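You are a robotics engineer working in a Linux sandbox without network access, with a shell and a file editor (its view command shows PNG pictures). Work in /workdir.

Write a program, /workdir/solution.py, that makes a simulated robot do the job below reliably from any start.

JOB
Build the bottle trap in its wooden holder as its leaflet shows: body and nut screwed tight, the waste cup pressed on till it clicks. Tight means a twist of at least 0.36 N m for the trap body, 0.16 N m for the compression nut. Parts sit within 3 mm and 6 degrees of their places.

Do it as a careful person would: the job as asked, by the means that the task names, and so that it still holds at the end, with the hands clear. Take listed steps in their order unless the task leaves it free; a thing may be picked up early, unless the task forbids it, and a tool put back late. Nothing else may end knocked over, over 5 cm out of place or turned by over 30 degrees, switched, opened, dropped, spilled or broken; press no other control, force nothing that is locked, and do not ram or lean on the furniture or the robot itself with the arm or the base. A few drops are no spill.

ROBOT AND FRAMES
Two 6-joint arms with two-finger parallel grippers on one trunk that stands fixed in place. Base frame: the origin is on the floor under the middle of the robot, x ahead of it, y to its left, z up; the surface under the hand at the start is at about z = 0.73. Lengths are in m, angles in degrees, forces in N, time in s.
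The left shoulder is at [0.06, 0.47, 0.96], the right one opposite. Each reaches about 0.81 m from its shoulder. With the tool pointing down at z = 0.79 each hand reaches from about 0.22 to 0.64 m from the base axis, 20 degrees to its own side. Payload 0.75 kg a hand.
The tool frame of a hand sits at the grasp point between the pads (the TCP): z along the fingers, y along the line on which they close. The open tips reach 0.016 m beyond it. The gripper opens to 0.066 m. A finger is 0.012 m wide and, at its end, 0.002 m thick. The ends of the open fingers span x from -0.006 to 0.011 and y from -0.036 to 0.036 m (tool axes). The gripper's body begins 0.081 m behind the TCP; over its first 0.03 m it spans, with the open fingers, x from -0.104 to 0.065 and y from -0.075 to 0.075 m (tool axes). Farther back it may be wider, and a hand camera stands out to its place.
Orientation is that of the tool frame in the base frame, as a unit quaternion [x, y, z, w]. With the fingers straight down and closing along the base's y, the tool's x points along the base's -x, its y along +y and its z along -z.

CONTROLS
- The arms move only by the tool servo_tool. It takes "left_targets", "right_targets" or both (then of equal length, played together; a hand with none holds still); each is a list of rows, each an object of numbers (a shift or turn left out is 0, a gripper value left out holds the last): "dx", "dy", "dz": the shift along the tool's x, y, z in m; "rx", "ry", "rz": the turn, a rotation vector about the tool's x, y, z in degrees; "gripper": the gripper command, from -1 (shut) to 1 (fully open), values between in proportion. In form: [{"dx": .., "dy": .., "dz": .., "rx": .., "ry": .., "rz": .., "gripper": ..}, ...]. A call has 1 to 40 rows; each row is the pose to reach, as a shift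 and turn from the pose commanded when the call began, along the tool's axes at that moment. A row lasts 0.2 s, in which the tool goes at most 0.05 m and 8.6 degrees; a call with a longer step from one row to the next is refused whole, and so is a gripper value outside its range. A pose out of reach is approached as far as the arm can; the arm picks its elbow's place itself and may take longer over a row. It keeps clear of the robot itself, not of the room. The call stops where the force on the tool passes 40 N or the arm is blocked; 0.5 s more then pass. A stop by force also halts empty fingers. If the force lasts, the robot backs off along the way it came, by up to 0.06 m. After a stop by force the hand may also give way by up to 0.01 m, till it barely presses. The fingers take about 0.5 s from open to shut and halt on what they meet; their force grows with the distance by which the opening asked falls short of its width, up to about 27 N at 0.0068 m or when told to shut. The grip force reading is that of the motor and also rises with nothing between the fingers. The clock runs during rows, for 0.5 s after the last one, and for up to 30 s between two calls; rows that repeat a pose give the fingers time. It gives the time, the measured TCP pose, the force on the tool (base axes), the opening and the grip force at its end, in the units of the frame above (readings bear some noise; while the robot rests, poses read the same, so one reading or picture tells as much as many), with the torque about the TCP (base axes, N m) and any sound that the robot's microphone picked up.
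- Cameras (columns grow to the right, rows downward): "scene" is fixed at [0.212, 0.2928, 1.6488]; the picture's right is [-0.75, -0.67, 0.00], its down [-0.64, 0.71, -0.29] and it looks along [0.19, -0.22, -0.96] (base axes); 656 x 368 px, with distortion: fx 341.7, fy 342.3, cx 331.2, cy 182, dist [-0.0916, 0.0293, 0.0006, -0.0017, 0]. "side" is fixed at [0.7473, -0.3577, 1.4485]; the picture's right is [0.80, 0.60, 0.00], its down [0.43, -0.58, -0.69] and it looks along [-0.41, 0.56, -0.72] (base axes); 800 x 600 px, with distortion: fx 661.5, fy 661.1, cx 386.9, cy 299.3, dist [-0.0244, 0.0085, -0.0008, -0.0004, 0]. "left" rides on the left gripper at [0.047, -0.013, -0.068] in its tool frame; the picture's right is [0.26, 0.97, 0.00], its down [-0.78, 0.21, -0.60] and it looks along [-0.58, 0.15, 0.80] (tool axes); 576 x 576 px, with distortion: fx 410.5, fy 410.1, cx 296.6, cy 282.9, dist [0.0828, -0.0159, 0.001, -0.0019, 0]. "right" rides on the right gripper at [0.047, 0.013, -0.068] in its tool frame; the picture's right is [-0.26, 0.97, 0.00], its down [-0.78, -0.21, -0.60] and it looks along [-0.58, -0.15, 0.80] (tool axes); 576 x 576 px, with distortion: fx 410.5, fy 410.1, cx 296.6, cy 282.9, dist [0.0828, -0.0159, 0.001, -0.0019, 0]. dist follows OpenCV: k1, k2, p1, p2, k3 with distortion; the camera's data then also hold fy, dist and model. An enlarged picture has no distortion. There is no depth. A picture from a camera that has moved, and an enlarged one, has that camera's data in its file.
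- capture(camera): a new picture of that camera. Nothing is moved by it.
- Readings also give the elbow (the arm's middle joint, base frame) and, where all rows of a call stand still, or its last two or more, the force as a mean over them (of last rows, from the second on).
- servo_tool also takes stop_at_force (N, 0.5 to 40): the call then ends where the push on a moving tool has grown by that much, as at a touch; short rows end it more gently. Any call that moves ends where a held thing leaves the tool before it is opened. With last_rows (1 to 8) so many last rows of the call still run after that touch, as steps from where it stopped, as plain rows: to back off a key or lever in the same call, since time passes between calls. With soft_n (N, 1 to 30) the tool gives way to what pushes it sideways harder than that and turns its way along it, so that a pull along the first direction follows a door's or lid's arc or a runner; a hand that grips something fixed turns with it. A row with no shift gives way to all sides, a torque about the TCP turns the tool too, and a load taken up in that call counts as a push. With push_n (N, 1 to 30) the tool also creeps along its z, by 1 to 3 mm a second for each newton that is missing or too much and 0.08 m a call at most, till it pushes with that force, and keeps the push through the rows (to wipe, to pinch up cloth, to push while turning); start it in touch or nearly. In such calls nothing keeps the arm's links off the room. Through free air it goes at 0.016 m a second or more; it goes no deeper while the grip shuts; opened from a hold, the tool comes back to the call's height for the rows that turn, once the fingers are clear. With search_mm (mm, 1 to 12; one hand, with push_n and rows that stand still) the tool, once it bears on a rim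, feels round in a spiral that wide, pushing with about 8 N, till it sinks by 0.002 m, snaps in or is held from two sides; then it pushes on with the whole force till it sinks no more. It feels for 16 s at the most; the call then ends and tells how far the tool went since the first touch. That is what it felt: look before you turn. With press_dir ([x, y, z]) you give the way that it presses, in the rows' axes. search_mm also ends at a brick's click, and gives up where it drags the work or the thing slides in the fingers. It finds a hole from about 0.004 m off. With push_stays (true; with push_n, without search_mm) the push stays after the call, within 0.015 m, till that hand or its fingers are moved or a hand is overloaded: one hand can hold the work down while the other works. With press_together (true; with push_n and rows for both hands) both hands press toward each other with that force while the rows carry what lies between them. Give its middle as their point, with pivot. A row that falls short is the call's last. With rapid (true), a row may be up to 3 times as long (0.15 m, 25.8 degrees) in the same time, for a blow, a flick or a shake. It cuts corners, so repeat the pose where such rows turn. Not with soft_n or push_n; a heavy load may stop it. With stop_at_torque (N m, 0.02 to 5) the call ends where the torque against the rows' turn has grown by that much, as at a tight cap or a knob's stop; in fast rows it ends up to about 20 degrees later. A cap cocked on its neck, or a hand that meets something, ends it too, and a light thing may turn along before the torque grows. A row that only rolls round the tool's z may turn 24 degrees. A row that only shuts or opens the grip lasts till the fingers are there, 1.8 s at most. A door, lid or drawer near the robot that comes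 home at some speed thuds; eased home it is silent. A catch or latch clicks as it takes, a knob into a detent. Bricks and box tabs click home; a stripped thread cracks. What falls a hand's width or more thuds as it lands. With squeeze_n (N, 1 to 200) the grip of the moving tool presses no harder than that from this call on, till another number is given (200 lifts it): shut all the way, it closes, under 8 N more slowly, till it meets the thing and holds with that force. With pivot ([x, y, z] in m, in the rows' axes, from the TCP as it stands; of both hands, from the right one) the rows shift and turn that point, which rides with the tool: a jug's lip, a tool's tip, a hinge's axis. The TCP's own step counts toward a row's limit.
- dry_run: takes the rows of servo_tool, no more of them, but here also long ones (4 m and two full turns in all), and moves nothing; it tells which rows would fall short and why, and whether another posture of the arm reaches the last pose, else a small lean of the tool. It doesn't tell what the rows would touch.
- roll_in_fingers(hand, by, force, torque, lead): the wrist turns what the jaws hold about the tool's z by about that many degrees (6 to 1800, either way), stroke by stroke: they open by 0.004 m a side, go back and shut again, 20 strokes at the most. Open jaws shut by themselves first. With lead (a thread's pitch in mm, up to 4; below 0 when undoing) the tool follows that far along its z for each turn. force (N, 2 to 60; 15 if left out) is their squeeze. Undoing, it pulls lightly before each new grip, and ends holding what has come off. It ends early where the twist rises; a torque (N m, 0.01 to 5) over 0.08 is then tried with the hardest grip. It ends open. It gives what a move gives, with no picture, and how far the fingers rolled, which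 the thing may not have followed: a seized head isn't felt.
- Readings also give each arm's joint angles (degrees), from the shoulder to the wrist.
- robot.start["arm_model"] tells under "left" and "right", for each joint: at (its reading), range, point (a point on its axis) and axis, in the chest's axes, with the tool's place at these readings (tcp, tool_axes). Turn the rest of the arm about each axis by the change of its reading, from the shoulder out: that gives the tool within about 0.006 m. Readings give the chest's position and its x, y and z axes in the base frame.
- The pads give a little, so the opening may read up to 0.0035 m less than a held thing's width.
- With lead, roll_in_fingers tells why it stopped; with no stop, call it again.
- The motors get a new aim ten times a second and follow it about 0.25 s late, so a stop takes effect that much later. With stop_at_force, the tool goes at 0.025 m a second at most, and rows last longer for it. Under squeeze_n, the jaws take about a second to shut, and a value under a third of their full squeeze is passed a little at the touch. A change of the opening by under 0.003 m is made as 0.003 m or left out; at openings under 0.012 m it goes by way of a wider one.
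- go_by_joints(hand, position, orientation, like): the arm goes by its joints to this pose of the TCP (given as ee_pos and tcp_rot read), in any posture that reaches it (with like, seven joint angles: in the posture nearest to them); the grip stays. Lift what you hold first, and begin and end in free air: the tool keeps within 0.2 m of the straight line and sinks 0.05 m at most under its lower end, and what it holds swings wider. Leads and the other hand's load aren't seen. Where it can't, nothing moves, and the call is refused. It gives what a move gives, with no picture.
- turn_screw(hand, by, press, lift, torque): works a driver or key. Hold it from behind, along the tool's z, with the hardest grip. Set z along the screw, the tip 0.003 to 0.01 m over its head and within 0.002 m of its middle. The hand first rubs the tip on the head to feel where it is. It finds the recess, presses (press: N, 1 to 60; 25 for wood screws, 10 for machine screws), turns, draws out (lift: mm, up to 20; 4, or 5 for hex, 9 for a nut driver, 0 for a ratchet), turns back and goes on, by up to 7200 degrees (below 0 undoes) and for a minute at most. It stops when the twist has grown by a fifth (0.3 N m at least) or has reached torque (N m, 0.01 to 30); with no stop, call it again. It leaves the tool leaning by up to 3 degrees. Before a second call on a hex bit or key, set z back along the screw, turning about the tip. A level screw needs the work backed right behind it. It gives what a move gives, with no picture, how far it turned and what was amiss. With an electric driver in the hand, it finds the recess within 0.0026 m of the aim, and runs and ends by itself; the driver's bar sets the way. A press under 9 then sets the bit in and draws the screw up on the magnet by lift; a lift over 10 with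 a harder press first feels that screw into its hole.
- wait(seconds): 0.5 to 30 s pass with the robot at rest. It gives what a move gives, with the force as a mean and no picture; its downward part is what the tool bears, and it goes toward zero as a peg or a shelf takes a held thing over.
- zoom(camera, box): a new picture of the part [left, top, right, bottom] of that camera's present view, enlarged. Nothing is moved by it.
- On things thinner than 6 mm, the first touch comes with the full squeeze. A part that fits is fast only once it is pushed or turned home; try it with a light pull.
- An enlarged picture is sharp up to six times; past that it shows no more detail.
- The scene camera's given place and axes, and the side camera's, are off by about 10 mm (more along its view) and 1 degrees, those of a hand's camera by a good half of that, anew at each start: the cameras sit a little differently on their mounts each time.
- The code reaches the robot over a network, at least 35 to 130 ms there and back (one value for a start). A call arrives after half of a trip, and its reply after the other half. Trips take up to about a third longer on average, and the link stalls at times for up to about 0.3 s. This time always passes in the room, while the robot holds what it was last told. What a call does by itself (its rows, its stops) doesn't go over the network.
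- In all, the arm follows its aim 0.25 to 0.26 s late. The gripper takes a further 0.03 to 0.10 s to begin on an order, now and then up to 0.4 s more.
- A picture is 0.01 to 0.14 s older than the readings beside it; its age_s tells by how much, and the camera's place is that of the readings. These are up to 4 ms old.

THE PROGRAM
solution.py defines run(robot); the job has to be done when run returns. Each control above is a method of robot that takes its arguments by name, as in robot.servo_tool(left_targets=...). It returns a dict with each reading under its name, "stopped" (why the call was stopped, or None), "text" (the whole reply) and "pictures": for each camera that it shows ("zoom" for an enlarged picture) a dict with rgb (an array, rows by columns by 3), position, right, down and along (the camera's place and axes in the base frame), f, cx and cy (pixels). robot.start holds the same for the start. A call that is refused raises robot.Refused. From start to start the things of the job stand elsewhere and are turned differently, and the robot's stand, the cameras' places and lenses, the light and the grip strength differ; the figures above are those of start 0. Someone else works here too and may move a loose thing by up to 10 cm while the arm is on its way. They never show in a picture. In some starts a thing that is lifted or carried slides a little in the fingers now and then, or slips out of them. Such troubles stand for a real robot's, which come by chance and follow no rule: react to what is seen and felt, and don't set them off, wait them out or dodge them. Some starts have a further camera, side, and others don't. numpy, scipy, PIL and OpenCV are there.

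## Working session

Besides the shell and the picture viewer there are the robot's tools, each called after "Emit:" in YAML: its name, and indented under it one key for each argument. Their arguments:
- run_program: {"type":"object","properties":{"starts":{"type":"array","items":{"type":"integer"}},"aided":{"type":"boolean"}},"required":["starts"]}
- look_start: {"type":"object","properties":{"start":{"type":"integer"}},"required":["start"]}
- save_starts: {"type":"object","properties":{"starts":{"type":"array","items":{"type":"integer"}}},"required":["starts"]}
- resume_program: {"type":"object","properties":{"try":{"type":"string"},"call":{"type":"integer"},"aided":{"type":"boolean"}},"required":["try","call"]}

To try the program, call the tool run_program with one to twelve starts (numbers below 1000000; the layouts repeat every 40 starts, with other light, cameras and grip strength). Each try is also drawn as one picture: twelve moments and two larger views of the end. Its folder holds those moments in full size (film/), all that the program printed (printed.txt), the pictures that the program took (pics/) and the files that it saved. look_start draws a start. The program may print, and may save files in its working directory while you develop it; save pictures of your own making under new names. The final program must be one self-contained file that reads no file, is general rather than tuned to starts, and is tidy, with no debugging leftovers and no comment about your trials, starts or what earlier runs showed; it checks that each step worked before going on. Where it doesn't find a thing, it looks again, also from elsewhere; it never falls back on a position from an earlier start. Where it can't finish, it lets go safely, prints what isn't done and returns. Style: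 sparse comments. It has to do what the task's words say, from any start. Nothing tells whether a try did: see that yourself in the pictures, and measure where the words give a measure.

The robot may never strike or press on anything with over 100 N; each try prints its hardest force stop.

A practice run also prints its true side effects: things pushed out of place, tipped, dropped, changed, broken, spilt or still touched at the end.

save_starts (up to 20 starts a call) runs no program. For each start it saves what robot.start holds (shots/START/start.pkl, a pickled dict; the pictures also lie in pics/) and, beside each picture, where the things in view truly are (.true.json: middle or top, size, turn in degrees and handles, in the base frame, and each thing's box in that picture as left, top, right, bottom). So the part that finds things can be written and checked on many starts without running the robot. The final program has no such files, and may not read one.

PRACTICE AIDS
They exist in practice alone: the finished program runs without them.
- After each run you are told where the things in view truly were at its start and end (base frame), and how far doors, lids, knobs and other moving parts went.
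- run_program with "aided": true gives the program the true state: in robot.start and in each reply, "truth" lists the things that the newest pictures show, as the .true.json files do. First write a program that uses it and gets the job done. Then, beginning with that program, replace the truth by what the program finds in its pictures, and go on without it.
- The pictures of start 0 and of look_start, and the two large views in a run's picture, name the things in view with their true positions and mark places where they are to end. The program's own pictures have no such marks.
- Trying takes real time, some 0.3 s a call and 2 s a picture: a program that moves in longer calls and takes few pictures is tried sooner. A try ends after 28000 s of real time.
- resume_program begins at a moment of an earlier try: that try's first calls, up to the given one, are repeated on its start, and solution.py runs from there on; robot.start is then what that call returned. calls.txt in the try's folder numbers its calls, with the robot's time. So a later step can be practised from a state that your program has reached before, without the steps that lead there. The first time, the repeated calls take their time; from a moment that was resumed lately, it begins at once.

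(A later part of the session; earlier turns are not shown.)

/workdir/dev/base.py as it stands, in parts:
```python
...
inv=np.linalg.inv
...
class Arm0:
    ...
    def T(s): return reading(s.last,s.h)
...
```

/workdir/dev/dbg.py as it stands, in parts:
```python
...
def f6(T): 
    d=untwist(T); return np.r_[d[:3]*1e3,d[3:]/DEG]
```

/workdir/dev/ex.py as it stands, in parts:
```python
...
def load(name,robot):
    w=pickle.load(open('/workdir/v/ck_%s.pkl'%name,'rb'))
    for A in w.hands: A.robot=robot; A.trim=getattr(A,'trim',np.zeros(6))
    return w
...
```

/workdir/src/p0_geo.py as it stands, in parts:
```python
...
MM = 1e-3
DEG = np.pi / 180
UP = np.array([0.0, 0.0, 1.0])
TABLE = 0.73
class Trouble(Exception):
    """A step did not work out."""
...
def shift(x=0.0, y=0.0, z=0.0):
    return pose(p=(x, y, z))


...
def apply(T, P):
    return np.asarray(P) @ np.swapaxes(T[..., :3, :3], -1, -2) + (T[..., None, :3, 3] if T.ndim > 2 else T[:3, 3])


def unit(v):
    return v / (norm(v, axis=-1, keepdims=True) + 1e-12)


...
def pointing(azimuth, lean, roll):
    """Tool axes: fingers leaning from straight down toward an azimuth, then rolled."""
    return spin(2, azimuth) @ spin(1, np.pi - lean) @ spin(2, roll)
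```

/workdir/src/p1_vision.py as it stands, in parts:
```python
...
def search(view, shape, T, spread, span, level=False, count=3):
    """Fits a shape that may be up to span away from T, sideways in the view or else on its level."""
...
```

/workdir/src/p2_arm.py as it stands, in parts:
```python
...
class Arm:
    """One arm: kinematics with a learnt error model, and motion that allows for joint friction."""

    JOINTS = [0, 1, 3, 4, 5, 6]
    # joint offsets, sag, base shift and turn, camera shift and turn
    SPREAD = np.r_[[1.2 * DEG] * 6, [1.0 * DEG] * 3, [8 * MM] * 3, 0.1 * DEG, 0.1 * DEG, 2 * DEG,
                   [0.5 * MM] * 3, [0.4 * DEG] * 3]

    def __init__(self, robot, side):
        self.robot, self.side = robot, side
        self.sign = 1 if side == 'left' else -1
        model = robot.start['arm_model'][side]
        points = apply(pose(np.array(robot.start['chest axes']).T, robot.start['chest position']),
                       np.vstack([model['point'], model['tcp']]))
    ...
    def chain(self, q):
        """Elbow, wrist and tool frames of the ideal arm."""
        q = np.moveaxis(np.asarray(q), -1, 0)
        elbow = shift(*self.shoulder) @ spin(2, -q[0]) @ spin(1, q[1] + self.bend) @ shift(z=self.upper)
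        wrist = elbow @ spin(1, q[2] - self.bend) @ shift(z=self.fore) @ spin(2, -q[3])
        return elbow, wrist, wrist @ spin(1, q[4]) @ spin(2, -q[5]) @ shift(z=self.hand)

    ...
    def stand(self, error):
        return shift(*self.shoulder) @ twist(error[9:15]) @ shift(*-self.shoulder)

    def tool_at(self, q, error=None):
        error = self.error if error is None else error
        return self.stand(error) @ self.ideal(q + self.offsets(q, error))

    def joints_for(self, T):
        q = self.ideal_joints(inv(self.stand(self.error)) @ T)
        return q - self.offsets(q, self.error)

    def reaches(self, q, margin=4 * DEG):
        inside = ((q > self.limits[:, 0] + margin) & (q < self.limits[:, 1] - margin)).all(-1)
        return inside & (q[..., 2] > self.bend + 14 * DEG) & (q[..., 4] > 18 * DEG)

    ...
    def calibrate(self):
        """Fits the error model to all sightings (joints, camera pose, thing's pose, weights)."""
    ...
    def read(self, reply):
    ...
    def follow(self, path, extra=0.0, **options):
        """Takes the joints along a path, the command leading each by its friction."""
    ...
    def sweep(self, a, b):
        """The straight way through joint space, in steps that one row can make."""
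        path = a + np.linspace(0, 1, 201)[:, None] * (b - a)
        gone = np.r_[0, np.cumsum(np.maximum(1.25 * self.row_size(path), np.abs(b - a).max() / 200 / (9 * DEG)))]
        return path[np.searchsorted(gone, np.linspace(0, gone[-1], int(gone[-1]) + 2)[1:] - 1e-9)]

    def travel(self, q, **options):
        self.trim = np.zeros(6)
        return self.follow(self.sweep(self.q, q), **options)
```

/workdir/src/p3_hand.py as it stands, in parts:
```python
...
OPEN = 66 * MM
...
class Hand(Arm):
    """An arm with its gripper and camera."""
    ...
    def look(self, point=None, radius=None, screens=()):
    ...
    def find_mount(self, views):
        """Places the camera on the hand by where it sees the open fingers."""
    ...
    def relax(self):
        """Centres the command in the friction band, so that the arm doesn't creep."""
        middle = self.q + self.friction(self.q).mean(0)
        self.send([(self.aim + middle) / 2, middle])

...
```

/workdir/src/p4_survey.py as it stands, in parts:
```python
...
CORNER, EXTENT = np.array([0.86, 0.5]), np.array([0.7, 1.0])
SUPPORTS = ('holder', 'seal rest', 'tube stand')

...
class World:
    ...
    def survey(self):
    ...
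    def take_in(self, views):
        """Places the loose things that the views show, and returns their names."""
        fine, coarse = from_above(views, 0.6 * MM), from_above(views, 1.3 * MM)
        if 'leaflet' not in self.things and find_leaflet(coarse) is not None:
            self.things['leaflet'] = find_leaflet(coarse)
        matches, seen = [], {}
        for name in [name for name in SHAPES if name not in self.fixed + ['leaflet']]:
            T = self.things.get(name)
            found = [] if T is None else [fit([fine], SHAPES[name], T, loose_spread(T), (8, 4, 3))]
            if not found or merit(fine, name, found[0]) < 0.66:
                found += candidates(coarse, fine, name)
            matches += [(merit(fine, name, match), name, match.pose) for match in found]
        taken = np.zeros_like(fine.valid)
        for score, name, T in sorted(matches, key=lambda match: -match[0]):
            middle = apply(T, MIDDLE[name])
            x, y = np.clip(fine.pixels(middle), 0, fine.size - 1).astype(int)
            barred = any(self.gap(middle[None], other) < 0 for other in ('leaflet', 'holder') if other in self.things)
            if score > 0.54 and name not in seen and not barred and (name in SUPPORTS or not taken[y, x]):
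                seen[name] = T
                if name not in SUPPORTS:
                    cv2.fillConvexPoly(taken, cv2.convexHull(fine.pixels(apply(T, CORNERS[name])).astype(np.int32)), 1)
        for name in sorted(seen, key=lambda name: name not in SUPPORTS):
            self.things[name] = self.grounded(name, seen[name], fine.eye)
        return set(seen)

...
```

```bash
cd /workdir; python - <<'E'
s=open('src/p4_survey.py').read()
s=s.replace("sorted(matches, key=lambda match: -match[0]):","sorted(matches, key=lambda match: -match[0] - 0.3 * (match[1] in PARTS)):")
s=s.replace("SUPPORTS = (","PARTS = ('bowl', 'bowl seal', 'body', 'tube', 'tube seal', 'nut', 'cup', 'strainer')\nSUPPORTS = (")
open('src/p4_survey.py','w').write(s)
s=open('src/p2_arm.py').read()
s=s.replace("[8 * MM] * 3, 0.1 * DEG","20 * MM, 20 * MM, 6 * MM, 0.1 * DEG")
open('src/p2_arm.py','w').write(s)
E
cat > src/p5_plan.py <<'E'
from p4_survey import *


# ---------------------------------------------------------------- planning

def hand_balls(opening, sign):
    """Balls (x, y, z, radius) that stand for a gripper in the tool frame."""
    balls = []
    for back in (0, 5, 11, 18, 26, 35, 45, 56, 68, 80):
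        t, margin = min(back / 68, 1), min(back / 12, 2.5)
        xs, ys = np.linspace(-1.5 - 24 * t, 8.5 + 16 * t, 2 if back < 20 else 3), (6 * t, 2.5 + 0.42 * back)
        balls += [(x, side * (opening / MM / 2 + y), 13.6 - back, margin) for x in xs for y in ys for side in (-1, 1)]
    balls += [(x, y, z, 12) for x in (-31, 24) for y in np.linspace(-69, 69, 9) for z in (-77, -104)]
    balls += [(-3, y, z, 12) for y in (-69, 69) for z in (-77, -104)]
    balls += [(x, -13 * sign, z, 15) for x in (40, 52) for z in (-77, -90)]
    balls += [(x, y, z, 14) for x, z in ((-64, -110), (-88, -105), (-105, -120), (-100, -140)) for y in (-16, 0, 16)]
    return np.array(balls + [(0, 0, z, 46) for z in (-135, -165, -195)]) * MM


class Planner(World):
    """Finds poses and ways in which an arm keeps clear of the things."""

    def gaps(self, hand, q, opening, but=(), load=None):
        """For each posture, how far the arm and its load (name, pose in the tool) stay from each thing."""
        balls = hand_balls(opening, hand.sign)
        if load:
            balls = np.vstack([balls, np.pad(apply(load[1], CORNERS[load[0]][::3]), ((0, 0), (0, 1)))])
        elbow, wrist, _ = (T[:, None, :3, 3] for T in hand.chain(q))
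        forearm = apply(hand.stand(hand.error), wrist + np.linspace(0, 0.6, 5)[:, None] * (elbow - wrist))
        P = np.concatenate([apply(hand.tool_at(q), balls[:, :3]), forearm], 1)
        radius = np.r_[balls[:, 3], [45 * MM] * 5]
        unseen = (np.abs(P[..., 1] - self.things['holder'][1, 3]) > 0.44) | (P[..., 0] < 0.15)
        gaps = {'table': (P[..., 2] - radius - TABLE - 0.11 * unseen).min(1)}
        for name in self.things.keys() - set(but):
            offset = P - apply(self.things[name], MIDDLE[name])
            near = np.einsum('ijk,ijk->ij', offset, offset) < (RADIUS[name] + radius + 40 * MM) ** 2
            each = np.ones(near.shape)
            each[near] = self.gap(P[near], name)
            gaps[name] = (each - radius).min(1)
        return gaps

    def clearance(self, hand, q, opening=OPEN, but=(), load=None):
        return np.min(list(self.gaps(hand, q, opening, but, load).values()), 0)

    def costs(self, hand, tools, opening, but=(), shifts=(), backs=()):
        """How awkward each tool pose is, along with poses shifted up and drawn back from it; inf if impossible."""
        shape, tools = tools.shape[:-2], tools.reshape(-1, 4, 4)
        q = hand.joints_for(np.array([tools] + [shift(z=z) @ tools for z in shifts] + [tools @ shift(z=-z) for z in backs]))
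        able = hand.reaches(q).all(0) & (np.ptp(q, axis=0).max(1) < 50 * DEG)
        stretch, wrist = (q[..., 2].min(0) - hand.bend) / DEG, q[..., 4].min(0) / DEG
        cost = (np.maximum(40 - stretch, 0) / 18) ** 2 + (np.maximum(42 - wrist, 0) / 16) ** 2
        cost += (q[0, :, 3] / (110 * DEG)) ** 2 + (q[0, :, 5] / (165 * DEG)) ** 6
        for stage in q:
            if able.any():
                for name, gap in self.gaps(hand, stage[able], opening, but).items():
                    least, ample = (0.2 * MM, 4 * MM) if name in ('table', 'seal rest') else (2 * MM, 12 * MM)
                    cost[able] += np.where(gap < least, np.inf, 3 * (np.maximum(ample - gap, 0) / (10 * MM)) ** 2)
                able &= np.isfinite(cost)
        return np.where(able, cost, np.inf).reshape(shape)

    def route(self, hand, goal, opening, load=None):
        """Joint poses that lead to a goal over the things; None if there is no clear way."""
        def raised(q, height):
            q = hand.joints_for(shift(z=height) @ hand.tool_at(q)) if height else q
            low = np.maximum(hand.limits[:, 0] + 3 * DEG, [-9, -9, hand.bend + 12 * DEG, -9, 16 * DEG, -9])
            return np.clip(q, low, hand.limits[:, 1] - 3 * DEG)

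        best, but = (8 * MM, None), load[:1] if load else ()
        heights = (0, 0.04, 0.08, 0.13, 0.2)
        for first, last in sorted(((a, b) for a in heights for b in heights), key=sum):
            corners = [hand.q, raised(hand.q, first), raised(goal, last), goal]
            corners = [hand.q] + [b for a, b in zip(corners, corners[1:]) if np.abs(b - a).max() > 0.1 * DEG]
            fine = np.vstack([hand.q] + [np.linspace(a, b, int(np.abs(b - a).max() / (2.5 * DEG)) + 3)
                                         for a, b in zip(corners, corners[1:])])
            gap = self.clearance(hand, fine, opening, but, load)
            ends = [gap[k] + 0.2 * np.abs(fine - fine[k]).max(1) * 0.4 for k in (0, -1)]
            lack = (np.minimum(np.minimum(*ends), 30 * MM) - gap).max()
            if lack < best[0]:
                best = lack, np.vstack([hand.sweep(a, b) for a, b in zip(corners, corners[1:])] + [goal])
            if lack < 1 * MM:
                break
        return best[1]

    def go(self, hand, goal, grip=None, load=None):
        path = self.route(hand, goal, max(hand.width, grip or 0), load)
        if path is None:
            raise Trouble('no clear way for the %s arm' % hand.side)
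        hand.trim = np.zeros(6)
        if hand.follow(path, grip=grip)['stopped']:
            raise Trouble('the %s arm was stopped: %s' % (hand.side, hand.reply['stopped']))

    def vantages(self, hand, point, distances, leans, count=600, clear=35 * MM):
        """Postures from which a hand's camera has a point in view."""
        draw = np.random.default_rng(0).uniform
        R = pointing(draw(-np.pi, np.pi, count), draw(*leans, count), draw(-np.pi, np.pi, count))
        sight = unit((R @ hand.camera)[:, :3, 2] + 0.35 * R[:, :3, 2])
        R[:, :3, 3] = point - sight * draw(*distances, count)[:, None] - (R @ hand.camera)[:, :3, 3]
        q = hand.joints_for(R)
        q = q[hand.reaches(q, 10 * DEG) & (q[:, 4] > 25 * DEG) & (sight[:, 2] < -0.6)]
        return q[self.clearance(hand, q) > clear] if len(q) else q
E
cat > solution.py <<'E'
import sys; sys.path[:0]=['/workdir/dev','/workdir/src']
from ex import *
from p5_plan import *
def park(A): return A.joints_for(shift(.2,.66*A.sign,1.05)@pointing(55*DEG*A.sign,0,0))
def run(robot):
    hands=[Hand(robot,s) for s in ('left','right')]
    for A in hands: A.travel(park(A))
    w=Planner(robot); w.survey(); H=w.things['holder']; D={}
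    for A in hands:
        q=w.vantages(A,H[:3,3]+.016*UP,(.24,.3),(0,25*DEG),clear=.07)
        first=q[np.argmin(np.abs(q-A.q).sum(1))]
        Q=w.vantages(A,H[:3,3]+.016*UP,(.15,.27),(0,80*DEG),3000); print(len(q),len(Q))
        done=[first]; views=[]; data=[]
        for k in range(36):
            w.go(A,done[-1]); A.relax()
            v=A.look(); views.append(v)
            f=search(v,SHAPES['holder'],H,[.01]*3+[.04]*3,.06 if k==0 else .02)
            f=fit([v],SHAPES['holder'],f.pose,[.01]*3+[.04]*3)
            if k<8 or f.score<.7: print(k,A.q/DEG,f6(inv(H)@f.pose),'%.2f %d'%(f.score,f.count))
            if f.score>.6:
                A.sight(A.q.copy(),v,f,H); A.SPREAD=Arm.SPREAD.copy(); A.SPREAD[15:18]=4*MM; data.append((A.q.copy(),A.aim.copy(),A.sightings[-1][1],f.information,f.score))
                if k<9: A.calibrate()
            done.append(Q[np.argmax(np.min([norm((Q-d)*[2,2,1.5,1,1.5,.5],axis=1) for d in done],0))] if k<12 else Q[k])
        print('mount',A.find_mount(views)); D[A.side]=(data,A.mount.copy())
        w.go(A,park(A))
    pickle.dump((D,H,robot.start),open('cal.pkl','wb'))
E
python t2.py "[2,5]"
```

```text
2 7.3 0.5 missing set() off [  2.11 -21.85   0.12] yaw -0.7 {}
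5 7.9 0.6 missing set() off [17.23 -0.26  0.09] yaw -0.6 {}
```

Emit:
run_program:
  starts: [0,4,11]

```text
start 0: the program crashed; ended at 73 s after 38 calls; force stops 0; side effects: none; picture: runs/034_start0/film.png
truly, at the start (base frame, m): trap bowl middle [0.604, 0.145, 0.76], turned -52.0 degrees; bowl seal middle [0.323, 0.187, 0.746], turned -105.0 degrees; inlet tube middle [0.454, -0.108, 0.782], turned 43.0 degrees; tube seal middle [0.302, 0.109, 0.747], turned -105.0 degrees; basket strainer middle [0.411, 0.327, 0.744], turned 158.0 degrees; trap body middle [0.558, 0.31, 0.756], turned 165.0 degrees; compression nut middle [0.421, 0.006, 0.742], turned 73.0 degrees; waste cup middle [0.334, -0.065, 0.749], turned 102.0 degrees; soap tank middle [0.31, 0.41, 0.753], turned -90.0 degrees; drip dish middle [0.395, 0.41, 0.738], turned -90.0 degrees; bristle head middle [0.49, 0.41, 0.749], turned -90.0 degrees; tube stand middle [0.525, -0.035, 0.747], turned -90.0 degrees; tank cap middle [0.565, 0.41, 0.739], turned -90.0 degrees; seal rest middle [0.314, 0.153, 0.737], turned -15.0 degrees
truly, at the end (base frame, m): trap bowl middle [0.604, 0.145, 0.76], turned -52.0 degrees; bowl seal middle [0.323, 0.187, 0.746], turned -105.0 degrees; inlet tube middle [0.454, -0.108, 0.782], turned 43.0 degrees; tube seal middle [0.302, 0.109, 0.747], turned -105.0 degrees; basket strainer middle [0.411, 0.327, 0.744], turned 158.0 degrees; trap body middle [0.558, 0.31, 0.756], turned 165.0 degrees; compression nut middle [0.421, 0.006, 0.742], turned 73.0 degrees; waste cup middle [0.334, -0.065, 0.749], turned 102.0 degrees; seal rest middle [0.314, 0.153, 0.737], turned -15.0 degrees; soap tank middle [0.31, 0.41, 0.753], turned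 -90.0 degrees; drip dish middle [0.395, 0.41, 0.738], turned -90.0 degrees; plate divider middle [0.375, -0.48, 0.778], turned -90.0 degrees; tube stand middle [0.525, -0.035, 0.747], turned -90.0 degrees; plate divider middle [0.415, -0.48, 0.778], turned -90.0 degrees; plate divider middle [0.455, -0.48, 0.778], turned -90.0 degrees; bristle head middle [0.49, 0.41, 0.749], turned -90.0 degrees
395 970
0 [ 49.29  10.2  110.86   1.01  44.39  10.51] [ 3.86 -2.74  3.24 -0.6   0.29 -1.12] 0.90 316
1 [  42.55   58.74   30.32   -1.01   93.61 -152.84] [-4.32  3.19 -3.61  0.22 -0.24  0.08] 0.90 389
2 [  52.22   14.41  134.49 -163.4    24.82  -43.3 ] [ 0.36 -0.28 -0.11  0.26 -1.09  0.71] 0.91 368
3 [ 20.37  57.29  47.    40.33  84.18 160.93] [-0.1  -0.67  0.64 -0.04 -0.08  0.16] 0.92 330
4 [ 27.86  18.29 142.46 144.88  50.28  15.59] [-1.12 -0.73 -0.19 -0.31  0.11 -0.13] 0.93 333
5 [ 49.15  24.48 116.37  53.23  57.09 -65.68] [0. 0. 0. 0. 0. 0.] 0.00 0
Traceback (most recent call last):
  File "solution.py", line 15, in run
    w.go(A,done[-1]); A.relax()
                      ~~~~~~~^^
  File "/workdir/src/p3_hand.py", line 59, in relax
    self.send([(self.aim + middle) / 2, middle])
    ~~~~~~~~~^^^^^^^^^^^^^^^^^^^^^^^^^^^^^^^^^^^
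  File "/workdir/src/p2_arm.py", line 148, in send
    reply = self.read(self.robot.servo_tool(**{self.side + '_targets': rows}, **options))
                      ~~~~~~~~~~~~~~~~~~~~~^^^^^^^^^^^^^^^^^^^^^^^^^^^^^^^^^^^^^^^^^^^^^
Refused: row 1 steps farther than a row can; nothing moved

start 4: the program ran to its end; ended at 660 s after 256 calls; force stops 0; side effects: none; picture: runs/034_start4/film.png
truly, at the start (base frame, m): trap bowl middle [0.543, 0.033, 0.76], turned 93.0 degrees; bowl seal middle [0.293, -0.117, 0.746], turned -83.0 degrees; inlet tube middle [0.61, -0.193, 0.782], turned 75.0 degrees; tube seal middle [0.304, -0.196, 0.747], turned -83.0 degrees; basket strainer middle [0.293, 0.056, 0.744], turned 17.0 degrees; trap body middle [0.431, 0.031, 0.756], turned -147.0 degrees; compression nut middle [0.583, -0.073, 0.742], turned -20.0 degrees; waste cup middle [0.41, -0.293, 0.749], turned 24.0 degrees; soap tank middle [0.31, 0.21, 0.753], turned -90.0 degrees; drip dish middle [0.395, 0.21, 0.738], turned -90.0 degrees; bristle head middle [0.49, 0.21, 0.749], turned -90.0 degrees; seal rest middle [0.298, -0.151, 0.737], turned 7.0 degrees; tank cap middle [0.565, 0.21, 0.739], turned -90.0 degrees
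truly, at the end (base frame, m): trap bowl middle [0.543, 0.033, 0.76], turned 93.0 degrees; bowl seal middle [0.293, -0.117, 0.746], turned -83.0 degrees; inlet tube middle [0.61, -0.193, 0.782], turned 75.0 degrees; tube seal middle [0.304, -0.196, 0.747], turned -83.0 degrees; basket strainer middle [0.293, 0.056, 0.744], turned 17.0 degrees; trap body middle [0.428, 0.033, 0.756], turned -149.0 degrees; compression nut middle [0.583, -0.073, 0.742], turned -20.0 degrees; waste cup middle [0.41, -0.293, 0.749], turned 24.0 degrees; plate divider middle [0.375, -0.68, 0.778], turned -90.0 degrees; plate divider middle [0.415, -0.68, 0.778], turned -90.0 degrees; green tea towel middle [0.401, 0.559, 0.754], its own corners [[0.395, 0.577, 0.733], [0.489, 0.449, 0.745], [0.32, 0.484, 0.733], [0.361, 0.692, 0.733]], 23% lying open; plate divider middle [0.455, -0.68, 0.778], turned -90.0 degrees; plate divider middle [0.495, -0.68, 0.778], turned -90.0 degrees; divider block middle [0.455, -0.68, 0.741], turned -90.0 degrees; plate divider middle [0.535, -0.68, 0.778], turned -90.0 degrees
33 133
0 [53.32 47.19 52.25 13.06 66.57  2.12] [-16.87  21.93   0.03  -1.52   2.98   0.84] 0.88 368
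1 [  69.17   34.98  101.38 -131.79   27.29  -76.29] [ -1.58 -13.02   6.1   -0.83  -0.74   0.13] 0.89 342
2 [ 48.6   37.41  99.17 129.49  28.48   8.49] [ 0.28 -0.01  0.22 -0.26  0.11 -0.09] 0.90 386
3 [  76.97   57.31   56.98  -63.95   48.12 -162.16] [ 1.12 -0.24  1.28 -0.07 -0.05 -0.01] 0.89 369
4 [ 61.96  51.34  62.8  -19.56  27.   157.25] [ 0.04  0.11 -0.44 -0.04 -0.03 -0.09] 0.84 449
5 [ 64.73  38.6   81.79 -48.34  34.36 -43.57] [ 0.2   0.13  0.21 -0.07  0.1   0.03] 0.89 351
6 [44.89 41.87 76.16 62.72 32.88 85.84] [ 0.01 -0.19 -0.52 -0.19 -0.   -0.04] 0.90 376
7 [  56.18   56.32   39.62   -3.     53.52 -164.11] [-0.14  0.28 -0.75 -0.27  0.12  0.01] 0.89 329
mount 0.9525962456826691
429 1019
0 [-46.23  12.33  99.79   3.54  63.94   0.28] [-15.36  18.68   0.11  -1.27  -0.82   1.71] 0.86 306
1 [ -27.17   15.13  146.78 -158.21   46.37  -26.11] [11.8  -8.29  0.22 -0.13 -1.05 -0.52] 0.86 329
2 [-41.82  59.23  31.31   7.06  96.41 152.29] [ 4.2   2.53 -0.18  0.67  0.09 -0.24] 0.83 369
3 [ -46.82   54.93   34.      6.73   91.8  -159.92] [ 0.24  0.29  0.49  0.34 -0.24  0.16] 0.81 366
4 [-48.44  18.79 134.49 136.92  28.18 -19.1 ] [-0.51  1.21  0.35  0.02 -0.05  0.09] 0.86 390
5 [ -4.51  56.98  67.99 -60.12 100.57  -6.92] [ 0.15 -0.41  0.    0.15 -0.08 -0.16] 0.89 302
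6 [-79.69  51.87  76.09  57.53  97.37  17.48] [ 0.4   0.07  0.27 -0.08 -0.05  0.13] 0.87 342
7 [ -26.15   26.51  112.06  -65.69   24.99 -141.28] [-0.25  0.04  0.04 -0.03 -0.12 -0.12] 0.86 417
mount 0.9309143008340095

start 11: the program ran to its end; ended at 626 s after 249 calls; force stops 0; side effects: none; picture: runs/034_start11/film.png
truly, at the start (base frame, m): trap bowl middle [0.464, 0.061, 0.76], turned -81.0 degrees; bowl seal middle [0.372, -0.203, 0.746], turned -76.0 degrees; inlet tube middle [0.578, -0.17, 0.782], turned -26.0 degrees; tube seal middle [0.391, -0.28, 0.747], turned -76.0 degrees; basket strainer middle [0.348, -0.008, 0.744], turned -13.0 degrees; trap body middle [0.623, 0.082, 0.756], turned -152.0 degrees; compression nut middle [0.609, -0.311, 0.742], turned 9.0 degrees; waste cup middle [0.596, -0.035, 0.749], turned -69.0 degrees; soap tank middle [0.36, 0.21, 0.753], turned -90.0 degrees; tube stand middle [0.524, -0.218, 0.747], turned -100.0 degrees; seal rest middle [0.38, -0.237, 0.737], turned 14.0 degrees; drip dish middle [0.445, 0.21, 0.738], turned -90.0 degrees; bristle head middle [0.54, 0.21, 0.749], turned -90.0 degrees; plate divider middle [0.505, -0.68, 0.778], turned -90.0 degrees; plate divider middle [0.545, -0.68, 0.778], turned -90.0 degrees; plate divider middle [0.585, -0.68, 0.778], turned -90.0 degrees
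truly, at the end (base frame, m): trap bowl middle [0.464, 0.061, 0.76], turned -81.0 degrees; bowl seal middle [0.372, -0.203, 0.746], turned -76.0 degrees; inlet tube middle [0.578, -0.17, 0.782], turned -26.0 degrees; tube seal middle [0.391, -0.28, 0.747], turned -76.0 degrees; basket strainer middle [0.348, -0.008, 0.744], turned -13.0 degrees; trap body middle [0.623, 0.082, 0.756], turned -152.0 degrees; compression nut middle [0.609, -0.311, 0.742], turned 9.0 degrees; waste cup middle [0.596, -0.035, 0.749], turned -69.0 degrees; plate divider middle [0.425, -0.68, 0.778], turned -90.0 degrees; plate divider middle [0.465, -0.68, 0.778], turned -90.0 degrees; green tea towel middle [0.451, 0.559, 0.754], its own corners [[0.445, 0.577, 0.733], [0.539, 0.449, 0.745], [0.37, 0.484, 0.733], [0.411, 0.692, 0.733]], 23% lying open; divider block middle [0.505, -0.68, 0.741], turned -90.0 degrees
41 168
0 [57.89 34.9  79.15 -2.7  43.3  11.53] [ 10.03 -13.54   9.81   0.23  -2.57  -2.13] 0.87 297
1 [  64.84   32.67  106.04 -142.55   27.09  -67.76] [-7.22  0.2  -6.05  0.95  0.87 -0.41] 0.86 331
2 [ 44.01  36.67 100.99 124.82  31.22  10.01] [ 3.5   1.82 -0.19 -0.11  0.31 -0.02] 0.89 351
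3 [ 38.87  59.08  39.42  37.33  58.91 149.54] [ 3.82 -1.26  0.35  0.38  0.08  0.33] 0.86 377
4 [  50.93   56.42   34.97   -0.86   62.97 -147.06] [ 0.11 -0.59 -0.44 -0.02 -0.12  0.13] 0.84 366
5 [ 72.71  55.57  50.71 -43.69  52.24 163.12] [-0.47  0.13 -0.03 -0.03 -0.36  0.02] 0.87 366
6 [  72.18   56.68   65.01  -77.28   47.83 -108.99] [ 0.1   0.28 -0.09  0.01 -0.25 -0.03] 0.86 438
7 [  40.6    45.46   69.36   35.05   35.67 -162.56] [-0.25 -0.31 -0.34 -0.3   0.13  0.02] 0.88 361
mount 0.9541177498078788
334 759
0 [-46.31  19.15  89.24   2.55  67.51   0.49] [ 8.9   5.94 -4.49  4.26  2.06 -3.3 ] 0.85 303
1 [ -31.08   18.11  140.02 -161.92   43.29  -26.83] [ 0.19 -4.1  -2.77  0.24  0.45  0.06] 0.88 315
2 [-48.83  22.59 126.67 130.87  24.9  -13.24] [-0.53 -0.23 -0.35 -0.11  0.02  0.03] 0.86 368
3 [ -51.04   60.78   26.3    11.26   91.32 -152.65] [ 0.65 -4.48  1.07 -0.47  0.38  0.3 ] 0.87 357
4 [-46.03  58.1   30.32  11.64  90.93 157.19] [ 0.03 -0.48 -0.05  0.14  0.01  0.26] 0.84 364
5 [-10.53  56.55  62.32 -61.5   93.61 -30.5 ] [-0.17 -1.72 -0.98  0.48 -0.5  -0.49] 0.88 343
6 [-19.81  21.67 106.22 -43.46  35.73 163.27] [-1.57  0.76  0.4   0.48  0.25 -0.11] 0.90 342
7 [-73.23  50.43  79.82  70.14  76.72  85.78] [-0.99 -0.26 -0.97  0.2  -0.06  0.2 ] 0.88 334
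mount 0.9253497855536423
```

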